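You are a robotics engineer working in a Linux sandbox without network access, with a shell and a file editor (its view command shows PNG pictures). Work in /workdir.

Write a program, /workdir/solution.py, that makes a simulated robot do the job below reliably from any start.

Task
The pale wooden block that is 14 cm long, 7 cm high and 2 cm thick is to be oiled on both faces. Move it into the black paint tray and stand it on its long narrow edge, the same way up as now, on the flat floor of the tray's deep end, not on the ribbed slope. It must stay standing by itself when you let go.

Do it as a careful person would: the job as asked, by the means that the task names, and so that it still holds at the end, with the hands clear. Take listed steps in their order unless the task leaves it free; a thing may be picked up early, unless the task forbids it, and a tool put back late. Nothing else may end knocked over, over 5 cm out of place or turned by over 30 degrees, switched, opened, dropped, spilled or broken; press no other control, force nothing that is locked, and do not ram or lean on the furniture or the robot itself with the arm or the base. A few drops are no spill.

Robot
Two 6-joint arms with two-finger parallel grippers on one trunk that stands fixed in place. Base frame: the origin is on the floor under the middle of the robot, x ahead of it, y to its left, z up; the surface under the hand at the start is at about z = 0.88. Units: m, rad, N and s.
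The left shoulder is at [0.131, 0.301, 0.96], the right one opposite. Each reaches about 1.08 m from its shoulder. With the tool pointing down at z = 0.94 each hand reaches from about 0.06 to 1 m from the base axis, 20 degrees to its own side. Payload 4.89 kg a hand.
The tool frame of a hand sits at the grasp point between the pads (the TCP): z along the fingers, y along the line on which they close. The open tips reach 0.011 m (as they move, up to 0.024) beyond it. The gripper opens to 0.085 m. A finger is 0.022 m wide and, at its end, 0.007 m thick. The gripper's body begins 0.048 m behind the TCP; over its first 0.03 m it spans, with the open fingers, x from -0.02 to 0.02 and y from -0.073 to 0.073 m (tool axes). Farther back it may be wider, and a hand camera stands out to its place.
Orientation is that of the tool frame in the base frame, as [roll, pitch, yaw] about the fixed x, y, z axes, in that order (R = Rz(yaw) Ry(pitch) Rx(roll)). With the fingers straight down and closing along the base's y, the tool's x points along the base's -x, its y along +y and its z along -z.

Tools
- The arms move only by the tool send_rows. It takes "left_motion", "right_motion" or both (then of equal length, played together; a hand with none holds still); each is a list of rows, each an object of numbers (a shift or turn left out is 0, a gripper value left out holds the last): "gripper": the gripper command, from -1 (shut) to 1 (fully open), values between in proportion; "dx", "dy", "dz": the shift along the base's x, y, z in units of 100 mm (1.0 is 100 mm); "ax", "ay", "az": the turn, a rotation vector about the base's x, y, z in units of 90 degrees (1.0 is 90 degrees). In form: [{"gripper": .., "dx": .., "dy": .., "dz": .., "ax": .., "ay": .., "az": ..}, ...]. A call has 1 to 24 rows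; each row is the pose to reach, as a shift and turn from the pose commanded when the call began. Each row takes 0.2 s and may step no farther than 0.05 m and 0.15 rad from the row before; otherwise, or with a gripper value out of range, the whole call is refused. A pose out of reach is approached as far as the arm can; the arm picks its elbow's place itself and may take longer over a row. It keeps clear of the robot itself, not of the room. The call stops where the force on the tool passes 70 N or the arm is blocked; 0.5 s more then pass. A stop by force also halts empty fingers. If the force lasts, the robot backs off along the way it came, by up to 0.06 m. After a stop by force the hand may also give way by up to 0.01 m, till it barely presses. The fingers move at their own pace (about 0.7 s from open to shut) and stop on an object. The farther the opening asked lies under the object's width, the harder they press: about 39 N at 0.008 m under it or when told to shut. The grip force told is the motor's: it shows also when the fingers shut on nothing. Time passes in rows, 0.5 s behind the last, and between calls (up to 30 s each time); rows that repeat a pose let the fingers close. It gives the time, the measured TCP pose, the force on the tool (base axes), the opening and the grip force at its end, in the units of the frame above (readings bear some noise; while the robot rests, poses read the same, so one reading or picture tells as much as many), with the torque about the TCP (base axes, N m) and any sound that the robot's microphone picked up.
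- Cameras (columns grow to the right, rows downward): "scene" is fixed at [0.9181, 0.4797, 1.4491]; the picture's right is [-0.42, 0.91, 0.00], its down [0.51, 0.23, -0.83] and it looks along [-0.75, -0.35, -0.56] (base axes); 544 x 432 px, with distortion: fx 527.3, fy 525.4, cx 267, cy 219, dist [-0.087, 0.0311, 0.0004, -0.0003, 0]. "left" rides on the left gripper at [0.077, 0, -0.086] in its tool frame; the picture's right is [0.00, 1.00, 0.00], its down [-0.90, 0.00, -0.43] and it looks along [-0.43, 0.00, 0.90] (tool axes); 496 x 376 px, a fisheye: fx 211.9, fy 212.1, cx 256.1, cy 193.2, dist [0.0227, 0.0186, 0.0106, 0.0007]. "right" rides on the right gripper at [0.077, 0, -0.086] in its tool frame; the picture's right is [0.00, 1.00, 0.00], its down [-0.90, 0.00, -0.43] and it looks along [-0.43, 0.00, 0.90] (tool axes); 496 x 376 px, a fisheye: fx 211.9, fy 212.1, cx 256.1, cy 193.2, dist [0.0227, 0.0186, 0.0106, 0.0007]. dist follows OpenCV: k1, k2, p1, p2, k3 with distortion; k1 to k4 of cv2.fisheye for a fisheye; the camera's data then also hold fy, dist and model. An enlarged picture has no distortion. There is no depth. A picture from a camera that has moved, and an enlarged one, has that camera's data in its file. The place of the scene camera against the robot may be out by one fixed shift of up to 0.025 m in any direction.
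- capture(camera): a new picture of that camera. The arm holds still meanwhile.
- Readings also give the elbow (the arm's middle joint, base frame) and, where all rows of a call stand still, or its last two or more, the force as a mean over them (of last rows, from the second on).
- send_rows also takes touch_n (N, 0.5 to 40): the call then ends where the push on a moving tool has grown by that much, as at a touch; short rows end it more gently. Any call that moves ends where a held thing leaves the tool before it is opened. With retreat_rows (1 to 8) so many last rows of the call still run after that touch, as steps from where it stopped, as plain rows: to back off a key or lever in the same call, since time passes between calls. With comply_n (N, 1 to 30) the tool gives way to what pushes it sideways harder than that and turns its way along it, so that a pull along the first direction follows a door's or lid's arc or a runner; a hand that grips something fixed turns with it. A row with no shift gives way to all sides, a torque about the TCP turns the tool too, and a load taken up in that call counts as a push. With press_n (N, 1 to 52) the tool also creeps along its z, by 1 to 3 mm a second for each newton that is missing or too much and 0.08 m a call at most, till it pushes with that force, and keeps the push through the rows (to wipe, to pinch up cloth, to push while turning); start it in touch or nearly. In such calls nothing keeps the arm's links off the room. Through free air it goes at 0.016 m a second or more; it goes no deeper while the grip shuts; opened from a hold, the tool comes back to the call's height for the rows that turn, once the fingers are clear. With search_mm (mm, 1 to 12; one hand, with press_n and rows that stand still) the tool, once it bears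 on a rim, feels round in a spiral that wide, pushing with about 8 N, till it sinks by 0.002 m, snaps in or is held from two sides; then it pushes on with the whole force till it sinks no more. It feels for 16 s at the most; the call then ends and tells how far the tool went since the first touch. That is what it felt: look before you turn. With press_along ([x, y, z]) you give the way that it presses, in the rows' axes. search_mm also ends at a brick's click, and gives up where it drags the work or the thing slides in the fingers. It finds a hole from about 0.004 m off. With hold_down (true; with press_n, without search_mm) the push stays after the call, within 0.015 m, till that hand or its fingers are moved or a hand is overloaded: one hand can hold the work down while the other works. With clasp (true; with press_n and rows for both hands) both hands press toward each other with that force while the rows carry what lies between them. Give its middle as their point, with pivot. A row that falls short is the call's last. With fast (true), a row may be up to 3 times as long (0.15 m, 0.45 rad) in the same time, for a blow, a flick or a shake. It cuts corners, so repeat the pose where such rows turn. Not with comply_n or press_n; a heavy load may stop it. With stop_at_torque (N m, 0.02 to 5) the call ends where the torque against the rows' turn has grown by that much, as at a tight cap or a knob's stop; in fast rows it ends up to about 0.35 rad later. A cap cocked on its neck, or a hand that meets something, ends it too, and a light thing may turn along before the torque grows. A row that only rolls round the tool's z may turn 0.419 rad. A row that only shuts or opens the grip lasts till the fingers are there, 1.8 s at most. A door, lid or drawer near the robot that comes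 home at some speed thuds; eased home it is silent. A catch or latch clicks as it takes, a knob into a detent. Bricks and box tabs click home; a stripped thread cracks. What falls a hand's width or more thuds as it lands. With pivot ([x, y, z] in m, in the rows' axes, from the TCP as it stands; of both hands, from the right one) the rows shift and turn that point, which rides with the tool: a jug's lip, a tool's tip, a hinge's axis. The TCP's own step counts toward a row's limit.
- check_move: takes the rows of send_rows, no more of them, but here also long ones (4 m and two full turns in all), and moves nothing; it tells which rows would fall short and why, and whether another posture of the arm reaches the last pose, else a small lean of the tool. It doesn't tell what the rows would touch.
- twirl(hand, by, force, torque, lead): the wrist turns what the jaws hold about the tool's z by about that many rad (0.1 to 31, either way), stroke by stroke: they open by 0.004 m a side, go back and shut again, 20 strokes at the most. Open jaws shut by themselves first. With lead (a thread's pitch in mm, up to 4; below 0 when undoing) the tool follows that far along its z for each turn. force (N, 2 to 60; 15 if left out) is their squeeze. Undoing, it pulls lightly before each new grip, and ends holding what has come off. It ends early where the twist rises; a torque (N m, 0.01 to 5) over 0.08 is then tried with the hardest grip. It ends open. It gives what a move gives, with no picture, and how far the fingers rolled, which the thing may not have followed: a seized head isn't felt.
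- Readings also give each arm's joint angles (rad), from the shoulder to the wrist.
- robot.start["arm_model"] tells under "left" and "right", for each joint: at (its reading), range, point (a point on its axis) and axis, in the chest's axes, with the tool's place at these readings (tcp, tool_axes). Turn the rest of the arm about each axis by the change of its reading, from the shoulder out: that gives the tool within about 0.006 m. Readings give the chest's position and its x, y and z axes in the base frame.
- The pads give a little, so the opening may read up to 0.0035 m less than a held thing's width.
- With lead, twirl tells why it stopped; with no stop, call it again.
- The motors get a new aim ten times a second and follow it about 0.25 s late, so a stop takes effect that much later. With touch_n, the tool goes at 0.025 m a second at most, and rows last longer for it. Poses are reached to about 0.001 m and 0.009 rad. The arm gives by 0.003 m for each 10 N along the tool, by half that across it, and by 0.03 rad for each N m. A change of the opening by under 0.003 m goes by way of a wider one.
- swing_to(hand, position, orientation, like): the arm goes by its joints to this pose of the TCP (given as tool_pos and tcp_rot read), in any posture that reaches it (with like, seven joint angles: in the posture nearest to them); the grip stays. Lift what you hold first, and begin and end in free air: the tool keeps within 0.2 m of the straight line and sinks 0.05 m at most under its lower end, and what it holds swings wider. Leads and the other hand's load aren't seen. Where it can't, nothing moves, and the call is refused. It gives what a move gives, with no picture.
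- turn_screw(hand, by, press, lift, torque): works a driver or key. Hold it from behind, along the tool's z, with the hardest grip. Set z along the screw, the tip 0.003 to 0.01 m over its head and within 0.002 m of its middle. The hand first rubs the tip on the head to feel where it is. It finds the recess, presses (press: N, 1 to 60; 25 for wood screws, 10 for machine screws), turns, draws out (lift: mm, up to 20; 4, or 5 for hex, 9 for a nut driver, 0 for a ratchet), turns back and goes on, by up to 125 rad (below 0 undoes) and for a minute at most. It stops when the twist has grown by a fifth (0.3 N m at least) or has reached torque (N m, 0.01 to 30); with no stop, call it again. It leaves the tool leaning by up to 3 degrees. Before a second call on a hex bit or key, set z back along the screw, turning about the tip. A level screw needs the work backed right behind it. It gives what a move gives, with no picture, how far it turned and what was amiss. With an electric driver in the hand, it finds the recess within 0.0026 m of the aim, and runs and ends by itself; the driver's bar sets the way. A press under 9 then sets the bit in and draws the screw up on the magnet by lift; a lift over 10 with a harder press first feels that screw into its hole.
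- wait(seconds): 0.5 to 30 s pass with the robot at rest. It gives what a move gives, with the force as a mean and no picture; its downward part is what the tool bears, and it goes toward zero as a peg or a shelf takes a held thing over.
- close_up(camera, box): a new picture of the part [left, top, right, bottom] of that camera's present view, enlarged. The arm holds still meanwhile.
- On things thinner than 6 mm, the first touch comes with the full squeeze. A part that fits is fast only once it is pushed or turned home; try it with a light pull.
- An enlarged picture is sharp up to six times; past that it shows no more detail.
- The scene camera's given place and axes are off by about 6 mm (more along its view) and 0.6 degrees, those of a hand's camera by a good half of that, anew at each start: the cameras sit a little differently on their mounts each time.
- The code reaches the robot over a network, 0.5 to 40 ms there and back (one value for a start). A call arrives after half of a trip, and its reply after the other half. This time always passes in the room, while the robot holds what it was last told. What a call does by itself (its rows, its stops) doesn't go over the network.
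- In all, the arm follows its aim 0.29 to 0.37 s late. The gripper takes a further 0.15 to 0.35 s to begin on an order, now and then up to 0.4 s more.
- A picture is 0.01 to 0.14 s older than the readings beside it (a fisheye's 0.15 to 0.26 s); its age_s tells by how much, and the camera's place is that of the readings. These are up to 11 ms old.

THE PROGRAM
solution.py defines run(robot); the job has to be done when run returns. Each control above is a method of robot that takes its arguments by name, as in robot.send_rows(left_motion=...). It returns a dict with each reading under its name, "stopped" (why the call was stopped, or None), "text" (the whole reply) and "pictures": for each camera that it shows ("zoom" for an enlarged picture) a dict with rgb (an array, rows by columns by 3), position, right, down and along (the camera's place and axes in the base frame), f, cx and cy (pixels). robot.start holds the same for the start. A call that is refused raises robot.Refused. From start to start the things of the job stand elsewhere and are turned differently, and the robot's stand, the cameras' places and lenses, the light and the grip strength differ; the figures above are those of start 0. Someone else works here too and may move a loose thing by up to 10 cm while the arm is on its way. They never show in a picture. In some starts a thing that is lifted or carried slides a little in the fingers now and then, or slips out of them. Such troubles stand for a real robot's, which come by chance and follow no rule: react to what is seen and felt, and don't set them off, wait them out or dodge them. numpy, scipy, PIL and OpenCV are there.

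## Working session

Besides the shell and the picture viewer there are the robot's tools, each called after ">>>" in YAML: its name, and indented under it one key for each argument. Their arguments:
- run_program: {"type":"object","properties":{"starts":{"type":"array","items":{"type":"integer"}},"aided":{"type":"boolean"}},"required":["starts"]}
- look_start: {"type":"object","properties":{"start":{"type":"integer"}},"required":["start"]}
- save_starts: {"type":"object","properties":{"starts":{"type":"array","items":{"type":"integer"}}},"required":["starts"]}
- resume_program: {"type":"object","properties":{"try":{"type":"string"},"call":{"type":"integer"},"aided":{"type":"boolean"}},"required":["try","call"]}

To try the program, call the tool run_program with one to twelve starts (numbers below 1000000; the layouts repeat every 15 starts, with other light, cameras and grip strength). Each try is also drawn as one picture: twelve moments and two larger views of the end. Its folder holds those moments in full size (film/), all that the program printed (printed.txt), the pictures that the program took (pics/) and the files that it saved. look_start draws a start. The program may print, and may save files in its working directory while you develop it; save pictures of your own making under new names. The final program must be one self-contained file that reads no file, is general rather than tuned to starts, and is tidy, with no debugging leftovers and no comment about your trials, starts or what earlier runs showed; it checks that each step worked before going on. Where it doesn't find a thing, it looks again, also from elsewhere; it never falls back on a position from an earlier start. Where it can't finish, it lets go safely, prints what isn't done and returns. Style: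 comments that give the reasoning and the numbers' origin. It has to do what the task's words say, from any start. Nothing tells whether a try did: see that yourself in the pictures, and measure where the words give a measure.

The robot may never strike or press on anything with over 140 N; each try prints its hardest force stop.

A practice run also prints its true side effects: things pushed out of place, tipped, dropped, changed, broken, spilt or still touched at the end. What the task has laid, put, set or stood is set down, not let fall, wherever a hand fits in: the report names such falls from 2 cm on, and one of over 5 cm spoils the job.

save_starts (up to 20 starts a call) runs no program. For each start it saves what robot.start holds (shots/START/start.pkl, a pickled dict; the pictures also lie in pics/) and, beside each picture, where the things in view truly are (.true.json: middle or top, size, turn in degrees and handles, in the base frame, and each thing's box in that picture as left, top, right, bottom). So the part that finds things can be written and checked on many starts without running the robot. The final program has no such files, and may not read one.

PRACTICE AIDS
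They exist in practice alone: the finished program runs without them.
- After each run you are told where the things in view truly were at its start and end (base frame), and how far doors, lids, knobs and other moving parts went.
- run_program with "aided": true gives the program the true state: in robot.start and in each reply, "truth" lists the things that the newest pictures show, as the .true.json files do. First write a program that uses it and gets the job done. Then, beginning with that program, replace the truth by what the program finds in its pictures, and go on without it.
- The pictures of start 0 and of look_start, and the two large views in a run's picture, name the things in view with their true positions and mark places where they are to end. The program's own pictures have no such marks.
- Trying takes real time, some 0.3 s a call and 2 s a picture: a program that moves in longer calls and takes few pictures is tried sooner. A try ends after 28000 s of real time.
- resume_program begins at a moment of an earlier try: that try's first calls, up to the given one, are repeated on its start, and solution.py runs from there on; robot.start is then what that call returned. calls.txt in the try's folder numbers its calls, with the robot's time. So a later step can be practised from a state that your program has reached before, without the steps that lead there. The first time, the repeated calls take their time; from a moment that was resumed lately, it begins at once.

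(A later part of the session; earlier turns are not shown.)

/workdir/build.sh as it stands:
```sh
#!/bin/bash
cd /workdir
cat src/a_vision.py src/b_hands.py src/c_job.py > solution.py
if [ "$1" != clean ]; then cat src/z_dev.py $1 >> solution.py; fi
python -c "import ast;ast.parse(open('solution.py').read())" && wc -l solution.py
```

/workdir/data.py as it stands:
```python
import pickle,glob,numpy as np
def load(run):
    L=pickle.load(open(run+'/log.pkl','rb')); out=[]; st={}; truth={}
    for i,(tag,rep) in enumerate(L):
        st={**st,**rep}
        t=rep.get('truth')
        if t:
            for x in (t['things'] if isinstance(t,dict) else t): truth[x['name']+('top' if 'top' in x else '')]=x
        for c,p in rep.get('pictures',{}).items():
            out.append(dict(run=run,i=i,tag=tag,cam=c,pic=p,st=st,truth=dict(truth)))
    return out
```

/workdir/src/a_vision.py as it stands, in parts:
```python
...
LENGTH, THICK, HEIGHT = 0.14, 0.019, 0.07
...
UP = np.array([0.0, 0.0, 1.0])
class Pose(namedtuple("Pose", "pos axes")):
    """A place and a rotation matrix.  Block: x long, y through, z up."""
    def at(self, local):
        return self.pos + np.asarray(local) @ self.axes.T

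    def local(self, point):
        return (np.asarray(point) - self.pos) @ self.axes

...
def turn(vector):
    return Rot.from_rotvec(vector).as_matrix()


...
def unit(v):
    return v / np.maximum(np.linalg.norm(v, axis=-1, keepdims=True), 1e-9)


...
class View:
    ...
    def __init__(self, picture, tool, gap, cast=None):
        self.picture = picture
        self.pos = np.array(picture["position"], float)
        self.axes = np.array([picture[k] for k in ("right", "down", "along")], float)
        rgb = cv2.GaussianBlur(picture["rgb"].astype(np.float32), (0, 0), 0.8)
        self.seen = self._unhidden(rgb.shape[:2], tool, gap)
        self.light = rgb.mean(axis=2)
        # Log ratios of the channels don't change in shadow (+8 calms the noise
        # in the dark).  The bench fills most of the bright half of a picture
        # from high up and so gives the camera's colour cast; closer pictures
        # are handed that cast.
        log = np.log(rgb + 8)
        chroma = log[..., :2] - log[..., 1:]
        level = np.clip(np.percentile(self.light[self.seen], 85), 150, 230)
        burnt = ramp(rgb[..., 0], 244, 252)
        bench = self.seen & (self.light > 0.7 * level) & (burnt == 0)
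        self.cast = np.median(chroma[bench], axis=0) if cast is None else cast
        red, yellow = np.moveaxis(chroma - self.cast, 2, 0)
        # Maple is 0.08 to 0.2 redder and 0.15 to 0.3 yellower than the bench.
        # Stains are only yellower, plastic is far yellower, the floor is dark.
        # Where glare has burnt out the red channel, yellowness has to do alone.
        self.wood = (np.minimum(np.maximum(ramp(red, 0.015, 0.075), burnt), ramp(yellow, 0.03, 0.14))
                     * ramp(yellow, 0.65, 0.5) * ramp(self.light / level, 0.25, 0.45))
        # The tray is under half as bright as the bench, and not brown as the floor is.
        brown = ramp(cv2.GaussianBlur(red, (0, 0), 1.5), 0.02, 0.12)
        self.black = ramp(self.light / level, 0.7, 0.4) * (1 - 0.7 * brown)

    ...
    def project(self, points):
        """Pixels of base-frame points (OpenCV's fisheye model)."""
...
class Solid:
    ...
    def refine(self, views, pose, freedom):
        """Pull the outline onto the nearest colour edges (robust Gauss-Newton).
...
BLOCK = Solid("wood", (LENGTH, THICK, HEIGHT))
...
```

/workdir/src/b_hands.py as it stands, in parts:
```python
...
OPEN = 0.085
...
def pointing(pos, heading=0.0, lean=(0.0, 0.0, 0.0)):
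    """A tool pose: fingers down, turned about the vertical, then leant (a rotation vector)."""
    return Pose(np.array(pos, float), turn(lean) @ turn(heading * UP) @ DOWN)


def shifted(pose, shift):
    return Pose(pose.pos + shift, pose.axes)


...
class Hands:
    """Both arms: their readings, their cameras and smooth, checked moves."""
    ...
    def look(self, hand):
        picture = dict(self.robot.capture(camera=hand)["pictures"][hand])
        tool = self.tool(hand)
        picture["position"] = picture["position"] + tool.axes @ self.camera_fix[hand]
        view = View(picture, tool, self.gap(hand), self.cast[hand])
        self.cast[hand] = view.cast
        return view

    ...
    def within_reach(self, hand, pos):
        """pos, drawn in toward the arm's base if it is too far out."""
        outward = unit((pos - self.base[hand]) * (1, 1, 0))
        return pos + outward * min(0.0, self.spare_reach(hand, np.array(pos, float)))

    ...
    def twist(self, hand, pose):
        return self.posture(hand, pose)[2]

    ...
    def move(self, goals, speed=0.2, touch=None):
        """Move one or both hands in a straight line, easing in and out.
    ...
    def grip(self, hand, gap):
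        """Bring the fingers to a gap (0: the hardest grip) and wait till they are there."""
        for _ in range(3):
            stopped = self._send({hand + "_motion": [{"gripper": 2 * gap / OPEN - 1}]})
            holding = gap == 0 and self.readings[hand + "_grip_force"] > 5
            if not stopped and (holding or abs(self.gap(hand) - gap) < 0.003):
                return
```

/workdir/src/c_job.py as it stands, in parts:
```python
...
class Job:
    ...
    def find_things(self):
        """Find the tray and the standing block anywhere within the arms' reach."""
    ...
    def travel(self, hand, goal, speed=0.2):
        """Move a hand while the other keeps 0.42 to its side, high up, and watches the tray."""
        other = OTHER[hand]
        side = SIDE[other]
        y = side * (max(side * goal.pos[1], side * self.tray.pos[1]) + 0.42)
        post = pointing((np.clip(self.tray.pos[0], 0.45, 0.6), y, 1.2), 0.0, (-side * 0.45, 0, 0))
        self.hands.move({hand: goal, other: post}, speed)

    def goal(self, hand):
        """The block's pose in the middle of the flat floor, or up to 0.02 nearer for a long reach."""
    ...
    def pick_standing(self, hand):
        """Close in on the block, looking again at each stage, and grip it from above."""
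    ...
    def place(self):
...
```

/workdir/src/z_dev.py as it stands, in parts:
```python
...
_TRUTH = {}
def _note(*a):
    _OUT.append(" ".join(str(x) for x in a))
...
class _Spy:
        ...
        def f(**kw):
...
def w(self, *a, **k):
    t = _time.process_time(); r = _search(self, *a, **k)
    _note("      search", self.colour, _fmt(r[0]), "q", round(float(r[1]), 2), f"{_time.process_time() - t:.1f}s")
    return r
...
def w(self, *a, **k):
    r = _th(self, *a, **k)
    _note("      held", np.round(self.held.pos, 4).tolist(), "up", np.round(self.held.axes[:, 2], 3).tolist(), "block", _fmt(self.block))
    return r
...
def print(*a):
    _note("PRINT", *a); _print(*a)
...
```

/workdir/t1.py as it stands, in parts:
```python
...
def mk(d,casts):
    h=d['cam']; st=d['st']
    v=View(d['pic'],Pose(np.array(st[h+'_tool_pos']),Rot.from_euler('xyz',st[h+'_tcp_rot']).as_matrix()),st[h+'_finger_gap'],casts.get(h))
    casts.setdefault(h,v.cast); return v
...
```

View /tmp/a.png

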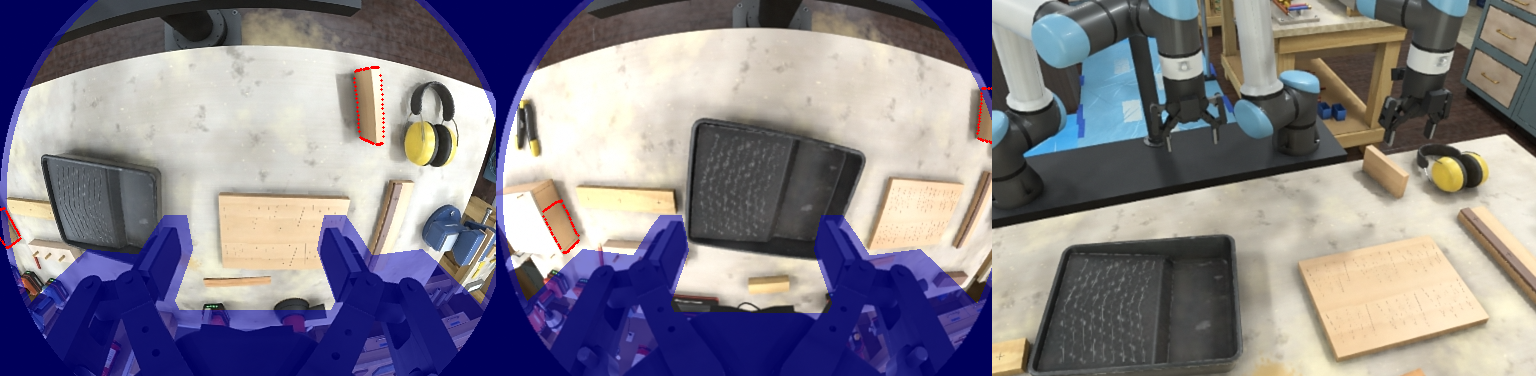

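```bash
cd /workdir && cat > dev_grain.py <<'EOF'

def _run(robot):
    job = Job(robot); job.find_things(); hands = job.hands; b = job.block
    for side in (1, -1):
        for lean in (0.0, 0.5):
            # tool x (camera side) points along side * block y, so that the camera looks back at that face
            n = side * b.axes[:, 1]
            heading = np.arctan2(-n[1], -n[0])
            if abs(hands.twist("left", pointing(b.pos, heading))) > 2.8: continue
            pose = pointing(b.pos + n * (0.06 + 0.05 * lean) + (0.1 - 0.03 * lean) * UP, heading, np.cross(UP, n) * lean)
            job.travel("left", shifted(pose, 0.05 * UP)); hands.move({"left": pose})
            v = hands.look("left")
            px = v.project(b.at(BLOCK.corners))
            lo, hi = px.min(0) - 8, px.max(0) + 8
            robot.close_up(camera="left", box=[int(lo[0]), int(lo[1]), int(hi[0]), int(hi[1])])
            hands.move({"left": shifted(pose, 0.06 * UP)})
EOF
./build.sh dev_grain.py
```

```text
798 solution.py
```

>>> run_program:
  starts: [109,106]
  aided: true

```text
start 109: the program ran to its end; ended at 37 s after 27 calls; force stops 0; side effects: none; picture: runs/010_start109/film.png
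truly, at the start (base frame, m): maple offcut middle [0.439, 0.2, 0.915], turned 109.0 degrees; paint tray top [0.381, -0.048, 0.884], turned -11.0 degrees; paint tray middle [0.484, -0.069, 0.912], turned -11.0 degrees; panel with scribe moulding middle [0.72, 0.62, 0.893], turned -179.0 degrees; maple end panel middle [0.72, 0.32, 0.889], turned 88.0 degrees; ear defenders middle [0.42, 0.65, 0.921], turned 90.0 degrees; orbital sander switch middle [1.034, 0.424, 0.974], turned to -0.0 degrees (shut 0.0, open 50.0); corner glue block middle [0.9, -0.065, 0.895], turned 95.0 degrees; bench vise jaw middle [0.72, 0.907, 0.963], slid to 0.0 (shut 0.0, open 0.032)
truly, at the end (base frame, m): maple offcut middle [0.439, 0.2, 0.915], turned 109.0 degrees; paint tray top [0.381, -0.048, 0.884], turned -11.0 degrees; maple end panel middle [0.72, 0.32, 0.889], turned 88.0 degrees; paint tray middle [0.484, -0.069, 0.912], turned -11.0 degrees; hanging cleat middle [0.66, -0.5, 0.889], turned 87.0 degrees; drawer bottom screw 4 middle [0.61, -0.797, 0.975], slid to 0.0 (shut -0.001, open 0.019); cedar shim middle [0.9, 0.2, 0.884], turned 94.0 degrees; dowel 2 middle [0.83, -0.48, 0.93], slid to 0.0 (shut -0.001, open 0.015)
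truly, parts that move: orbital sander switch turns from 0 (shut) to 50 (open) degrees: -0 at the start, -0 to -0 on the way, -0 at the end; bench vise jaw slides from 0 (shut) to 32 (open) mm: 0 at the start, 0 to 0 on the way, 0 at the end; dowel 2 slides from -1 (shut) to 15 (open) mm: 0 at the start, 0 to 0 on the way, 0 at the end; drawer bottom screw 4 slides from -1 (shut) to 19 (open) mm: 0 at the start, 0 to 0 on the way, 0 at the end

start 106: the program ran to its end; ended at 36 s after 27 calls; force stops 0; side effects: none; picture: runs/010_start106/film.png
truly, at the start (base frame, m): maple offcut middle [0.51, 0.253, 0.915], turned 137.0 degrees; paint tray top [0.458, -0.077, 0.884], turned 9.0 degrees; maple end panel middle [0.72, 0.32, 0.889], turned 88.0 degrees; paint tray middle [0.562, -0.061, 0.912], turned 9.0 degrees; panel with scribe moulding middle [0.72, 0.62, 0.893], turned -179.0 degrees; ear defenders middle [0.42, 0.65, 0.921], turned 90.0 degrees; cedar shim middle [0.9, 0.2, 0.884], turned 94.0 degrees; orbital sander middle [1.049, 0.383, 0.96], turned 110.0 degrees
truly, at the end (base frame, m): maple offcut middle [0.51, 0.253, 0.915], turned 137.0 degrees; paint tray top [0.458, -0.077, 0.884], turned 9.0 degrees; maple end panel middle [0.72, 0.32, 0.889], turned 88.0 degrees; hanging cleat middle [0.66, -0.5, 0.889], turned 87.0 degrees; panel with scribe moulding middle [0.72, 0.62, 0.893], turned -179.0 degrees; dowel 2 middle [0.83, -0.48, 0.93], slid to 0.0 (shut -0.001, open 0.015); ear defenders middle [0.42, 0.65, 0.921], turned 90.0 degrees; dowel 3 middle [0.827, -0.4, 0.93], slid to 0.0 (shut -0.001, open 0.015); dowel 1 middle [0.833, -0.56, 0.93], slid to 0.0 (shut -0.001, open 0.015); drawer bottom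 screw 4 middle [0.61, -0.797, 0.975], slid to 0.0 (shut -0.001, open 0.019); cedar shim middle [0.9, 0.2, 0.884], turned 94.0 degrees; dowelled rail middle [0.83, -0.48, 0.899], turned 92.0 degrees; paint tray middle [0.562, -0.061, 0.912], turned 9.0 degrees
truly, parts that move: brad nailer safety tip slides from 0 (shut) to 6 (open) mm: -0 at the start, -0 to -0 on the way, -0 at the end; dowel 2 slides from -1 (shut) to 15 (open) mm: 0 at the start, 0 to 0 on the way, 0 at the end; dowel 3 slides from -1 (shut) to 15 (open) mm: 0 at the start, 0 to 0 on the way, 0 at the end; dowel 1 slides from -1 (shut) to 15 (open) mm: 0 at the start, 0 to 0 on the way, 0 at the end; drawer bottom screw 4 slides from -1 (shut) to 19 (open) mm: 0 at the start, 0 to 0 on the way, 0 at the end
```

```bash
cd /workdir && cat > t8.py <<'EOF'
from t1 import *
rows=[]
for run in ['runs/010_start109','runs/010_start106']:
    D=load(run); row=[]
    t=D[-1]['truth']['maple offcut']; p=Pose(np.array(t['centre']),turn(np.radians(t['yaw'])*UP))
    casts={}; last=None
    for d in D:
        if d['cam'] in('left','right') and d['tag']!='start': last=mk(d,casts)
        if d['cam']=='zoom':
            z=d['pic']; f=BLOCK.refine([last],p,(0.02,0.02,0.01,0,0,0.2))
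            side=np.sign(f.local(z['position'])[1])
            if not row: print({k:(v.shape if k=='rgb' else v) for k,v in z.items()})
            X,Z=np.meshgrid(np.linspace(-0.07,0.07,360),np.linspace(0.035,-0.035,180))
            P=f.at(np.stack([X*side,np.full_like(X,side*THICK/2),Z],-1))
            A=np.array([z[k] for k in('right','down','along')]); v=(P-z['position'])@A.T
            u=z['cx']+z['f']*v[...,0]/v[...,2]; w=z['cy']+z['f']*v[...,1]/v[...,2]
            im=cv2.remap(z['rgb'],u.astype('f4'),w.astype('f4'),cv2.INTER_LINEAR)
            g=np.log(im.astype('f4').mean(2)+8); h=cv2.GaussianBlur(g,(0,0),1.2)-cv2.GaussianBlur(g,(0,0),10)
            row.append(np.vstack([im,np.repeat(np.clip(128+h*4000,0,255)[...,None],3,2).astype('u1')]))
    rows.append(np.hstack(row))
Image.fromarray(np.vstack(rows)).save('/tmp/a.png')
EOF
python t8.py
```

```text
{'position': array([0.3056, 0.1575, 1.101 ]), 'right': array([-0.3048,  0.9524, -0.0019]), 'down': array([0.8618, 0.2766, 0.4253]), 'along': array([ 0.4056,  0.1281, -0.9051]), 'f': 590.8, 'cx': 246.5, 'cy': 123.3, 'age_s': 0.19, 'rgb': (496, 496, 3)}
{'position': array([0.415 , 0.1512, 1.1013]), 'right': array([-0.7251,  0.6887,  0.001 ]), 'down': array([0.6215, 0.6536, 0.4318]), 'along': array([ 0.2968,  0.3136, -0.902 ]), 'f': 594.8, 'cx': 248.2, 'cy': 122.4, 'age_s': 0.196, 'rgb': (496, 496, 3)}
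```

View /tmp/a.png

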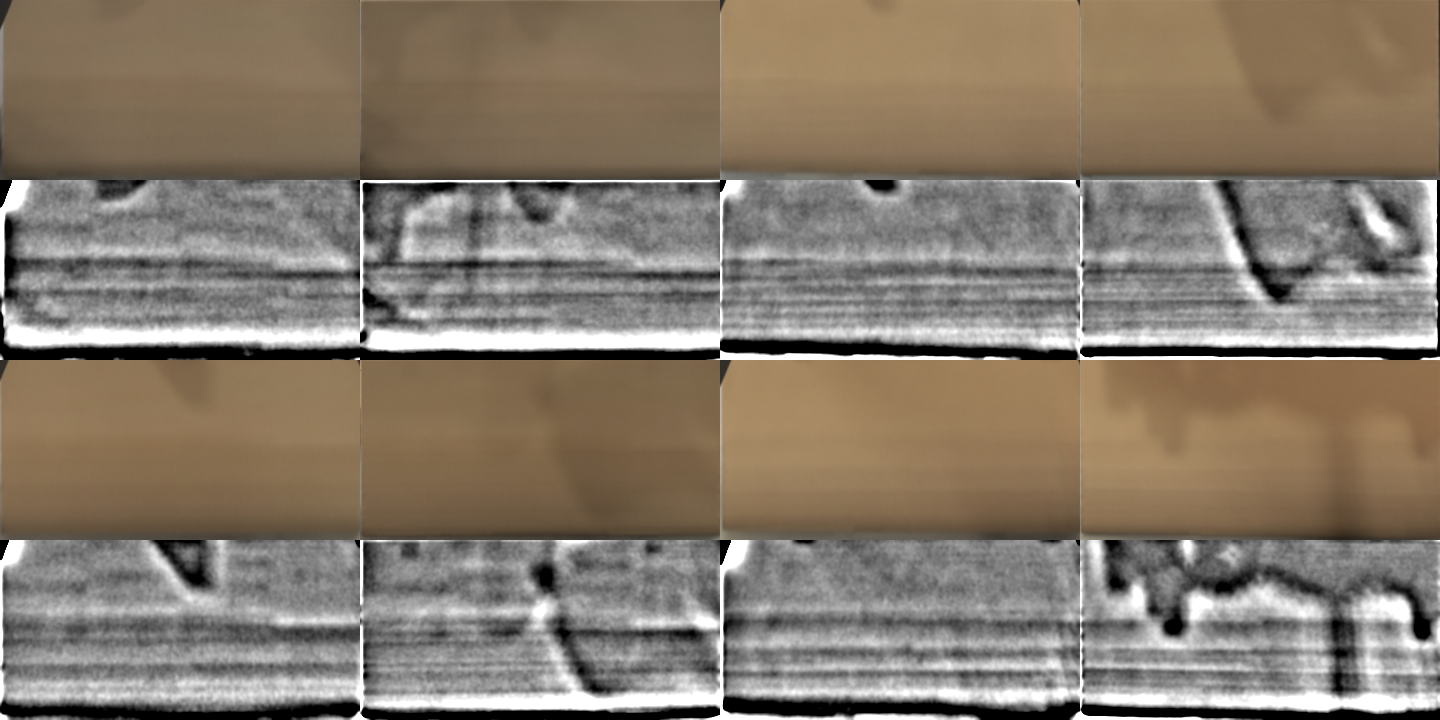

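```bash
cd /workdir && cat > t8.py <<'EOF'
from t1 import *
import matplotlib; matplotlib.use('Agg'); import matplotlib.pyplot as plt
fig,ax=plt.subplots(1,4,figsize=(16,5))
for run in ['runs/010_start109','runs/010_start106']:
    D=load(run); row=[]
    t=D[-1]['truth']['maple offcut']; p=Pose(np.array(t['centre']),turn(np.radians(t['yaw'])*UP))
    casts={}; last=None
    for d in D:
        if d['cam'] in('left','right') and d['tag']!='start': last=mk(d,casts)
        if d['cam']=='zoom':
            z=d['pic']; f=BLOCK.refine([last],p,(0.02,0.02,0.01,0,0,0.2))
            side=np.sign(f.local(z['position'])[1])
            zs=np.linspace(-0.03,0.03,121)
            X,Z=np.meshgrid(np.linspace(-0.06,0.06,240),zs)
            P=f.at(np.stack([X*side,np.full_like(X,side*THICK/2),Z],-1))
            A=np.array([z[k] for k in('right','down','along')]); v=(P-z['position'])@A.T
            u=z['cx']+z['f']*v[...,0]/v[...,2]; w=z['cy']+z['f']*v[...,1]/v[...,2]
            im=np.log(cv2.remap(z['rgb'].astype('f4'),u.astype('f4'),w.astype('f4'),cv2.INTER_LINEAR)+8)
            rg=(im[...,0]-im[...,1]).mean(1); gb=(im[...,1]-im[...,2]).mean(1)
            g=im.mean(2); h=cv2.GaussianBlur(g,(0,0),1.0)-cv2.GaussianBlur(g,(0,0),3)
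            prof=np.median(h,axis=1)
            ax[0].plot(zs,rg-rg.mean()); ax[1].plot(zs,gb-gb.mean()); ax[2].plot(zs,prof)
            s=np.abs(np.median(h.reshape(121,4,60),axis=2)); ax[3].plot(zs,np.median(s,axis=1))
            print(np.log(np.median(s[:60])/np.median(s[66:])), rg[:55].mean()-rg[66:].mean())
plt.savefig('/tmp/a.png',dpi=80,bbox_inches='tight')
EOF
python t8.py
```

```text
Traceback (most recent call last):
  File "/workdir/t8.py", line 2, in <module>
    import matplotlib; matplotlib.use('Agg'); import matplotlib.pyplot as plt
    ^^^^^^^^^^^^^^^^^
ModuleNotFoundError: No module named 'matplotlib'
```

View /tmp/a.png

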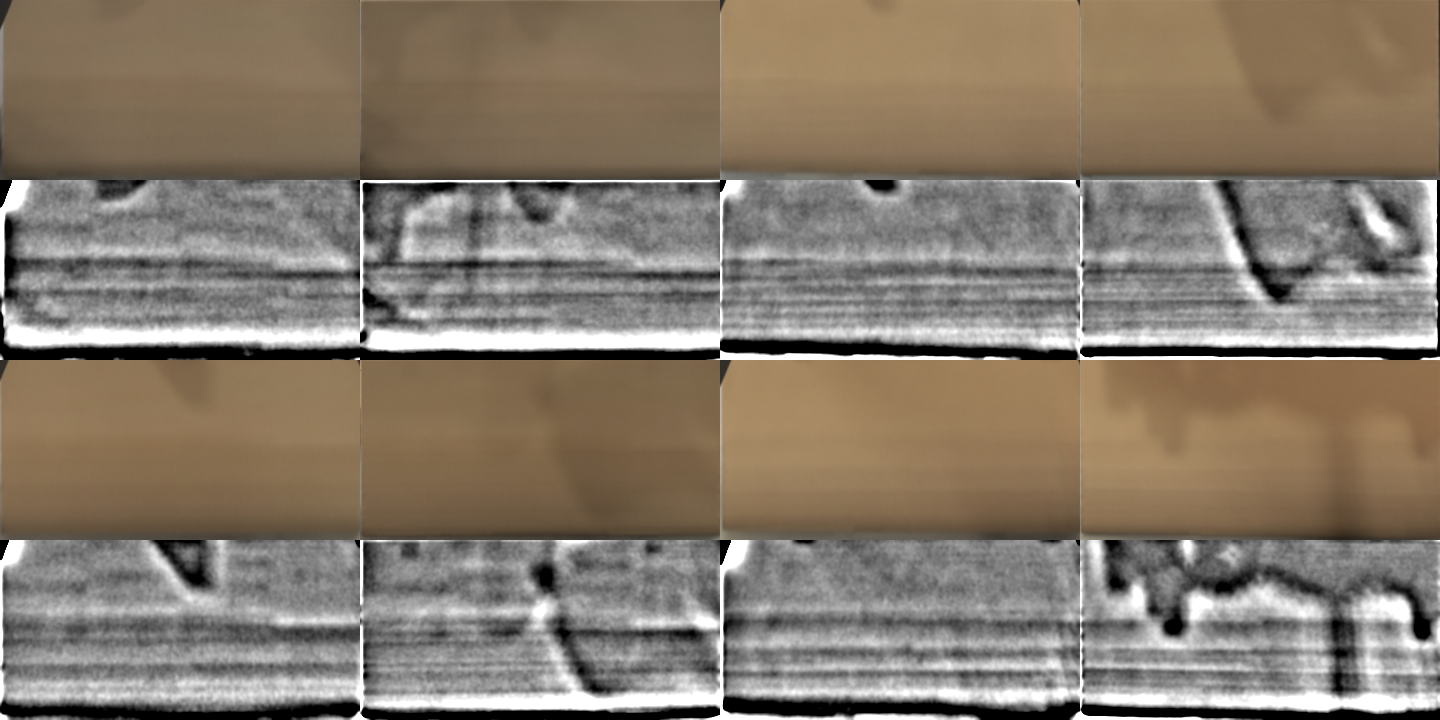

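```bash
cd /workdir && sed -i '/matplotlib/d;/plt\./d' t8.py && sed -i 's/^ *ax\[0\].*$/            b=lambda a:np.round(1000*(a[:120].reshape(12,10).mean(1)-a.mean())).astype(int); print("rg",b(rg),"gb",b(gb))/; s/; ax\[3\].*$//' t8.py && python t8.py
```

```text
rg [-7 -5 -1  2  4 10  9  1  0 -3 -5 -6] gb [-15 -11  -7   1   8  12  12   0  -2   1   1   0]
0.8636397 0.0013168156
rg [-8 -5 -1  0  4  9  8  2  1 -2 -4 -5] gb [-14 -11  -6   1   7  12  10  -1  -3   1   1   3]
1.1048859 -0.00026026368
rg [ 0  4  2  1  1  1 -1 -3 -2 -2 -1  0] gb [-29 -25 -19 -16  -7   1  10  13  15  17  18  19]
1.6832783 0.0030615479
rg [-1  0 -3 -4 -3  0  1  1  1  1  3  4] gb [-23 -20 -17 -14  -6   3   9  12  13  14  14  14]
1.185234 -0.0043614805
rg [ -2   2   6   6   5   9   7  -2  -5  -6  -9 -10] gb [-19 -13  -8   1   9  13  14   1  -2   2   2   0]
1.1171199 0.009519368
rg [-5 -3  2  4  5 10  7  0 -1 -3 -5 -9] gb [-18 -14  -7   2   8  13  12  -1  -2   3   2   1]
0.60462385 0.0045309067
rg [ 2  4  0 -6 -6 -4 -2 -2  0  3  5  6] gb [-26 -20 -18 -15 -10  -2   4   9  13  18  21  23]
1.5699892 -0.0038661212
rg [ -7  -8 -12 -16 -16 -13 -10  -7   4  20  29  32] gb [-25 -24 -24 -21 -14  -6   2   8  15  25  29  31]
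0.38996008 -0.026177078
```

```bash
cd /workdir && cat > dev_inject.py <<'EOF'

# ---- development only: let the block go on the way over the tray
import os as _os
_rng = np.random.default_rng(int(_os.environ.get("SEED", 0)) or None)
_DROPS = [1]
_JOB = []
_init = Job.__init__
def w(self, *a):
    _init(self, *a); _JOB.append(self)
Job.__init__ = w
_send0 = Hands._send
_at = [None]
def _send(self, call):
    job = _JOB[-1]; h = job.holder
    if _DROPS[0] and h and len(call) == 2 and "touch_n" not in call and job.goal(h) is not None:
        tool = self.tool(h); goal = job.goal(h).pos
        rows = call[h + "_motion"]
        P = np.array([tool.pos + 0.1 * np.array([r["dx"], r["dy"], r["dz"]]) for r in rows])
        left = np.linalg.norm((P - goal)[:, :2], axis=1)
        if _at[0] is None:
            line = goal + unit((tool.pos - goal) * (1, 1, 0)) * np.arange(0, 0.5, 0.005)[:, None]
            loc = np.abs(job.tray.local(line))
            entry = 0.005 * np.sum((loc[:, 0] < 0.17 + 0.04) & (loc[:, 1] < 0.14 + 0.04))
            _at[0] = _rng.uniform(0.02, entry)
        hit = np.nonzero(left < _at[0])[0]
        if len(hit):
            k = hit[0]; _DROPS[0] -= 1; _at[0] = None
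            _note("INJECT at", np.round(P[k], 3), "tray-local", np.round(job.tray.local(P[k]), 3))
            for key in call:
                call[key] = (call[key] + [dict(call[key][-1]) for _ in range(4)])[:min(k + 5, 24)]
            call[h + "_motion"][k]["gripper"] = -0.35
            _send0(self, call); _send0(self, {h + "_motion": [{"gripper": -1.0}]})
            return "the held thing left the tool"
    return _send0(self, call)
Hands._send = _send
EOF
cat > dev_drop.py <<'EOF'

def _run(robot):
    job = Job(robot); job.find_things(); hands = job.hands
    job.pick_standing("left")
    try: job.place()
    except Dropped: pass
    p = hands.tool("left").pos
    hands.move({"left": shifted(hands.tool("left"), 0.1 * UP)}); hands.grip("left", OPEN)
    for dx, dy, z in ((0.0, 0.06, 1.15), (0.08, 0.0, 1.08), (-0.02, -0.08, 1.08)):
        job.travel("left", pointing(hands.within_reach("left", (p[0] + dx, p[1] + dy, z))))
        v = hands.look("left"); hands.look("right")
        if z < 1.1:
            t = _TRUTH["maple offcut"]; c = v.project(np.array(t["centre"]))
            robot.close_up(camera="left", box=[int(max(c[0] - 75, 0)), int(max(c[1] - 75, 0)), int(min(c[0] + 75, 495)), int(min(c[1] + 75, 375))])
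EOF
cat dev_inject.py dev_drop.py > /tmp/d.py; ./build.sh /tmp/d.py
```

```text
831 solution.py
```

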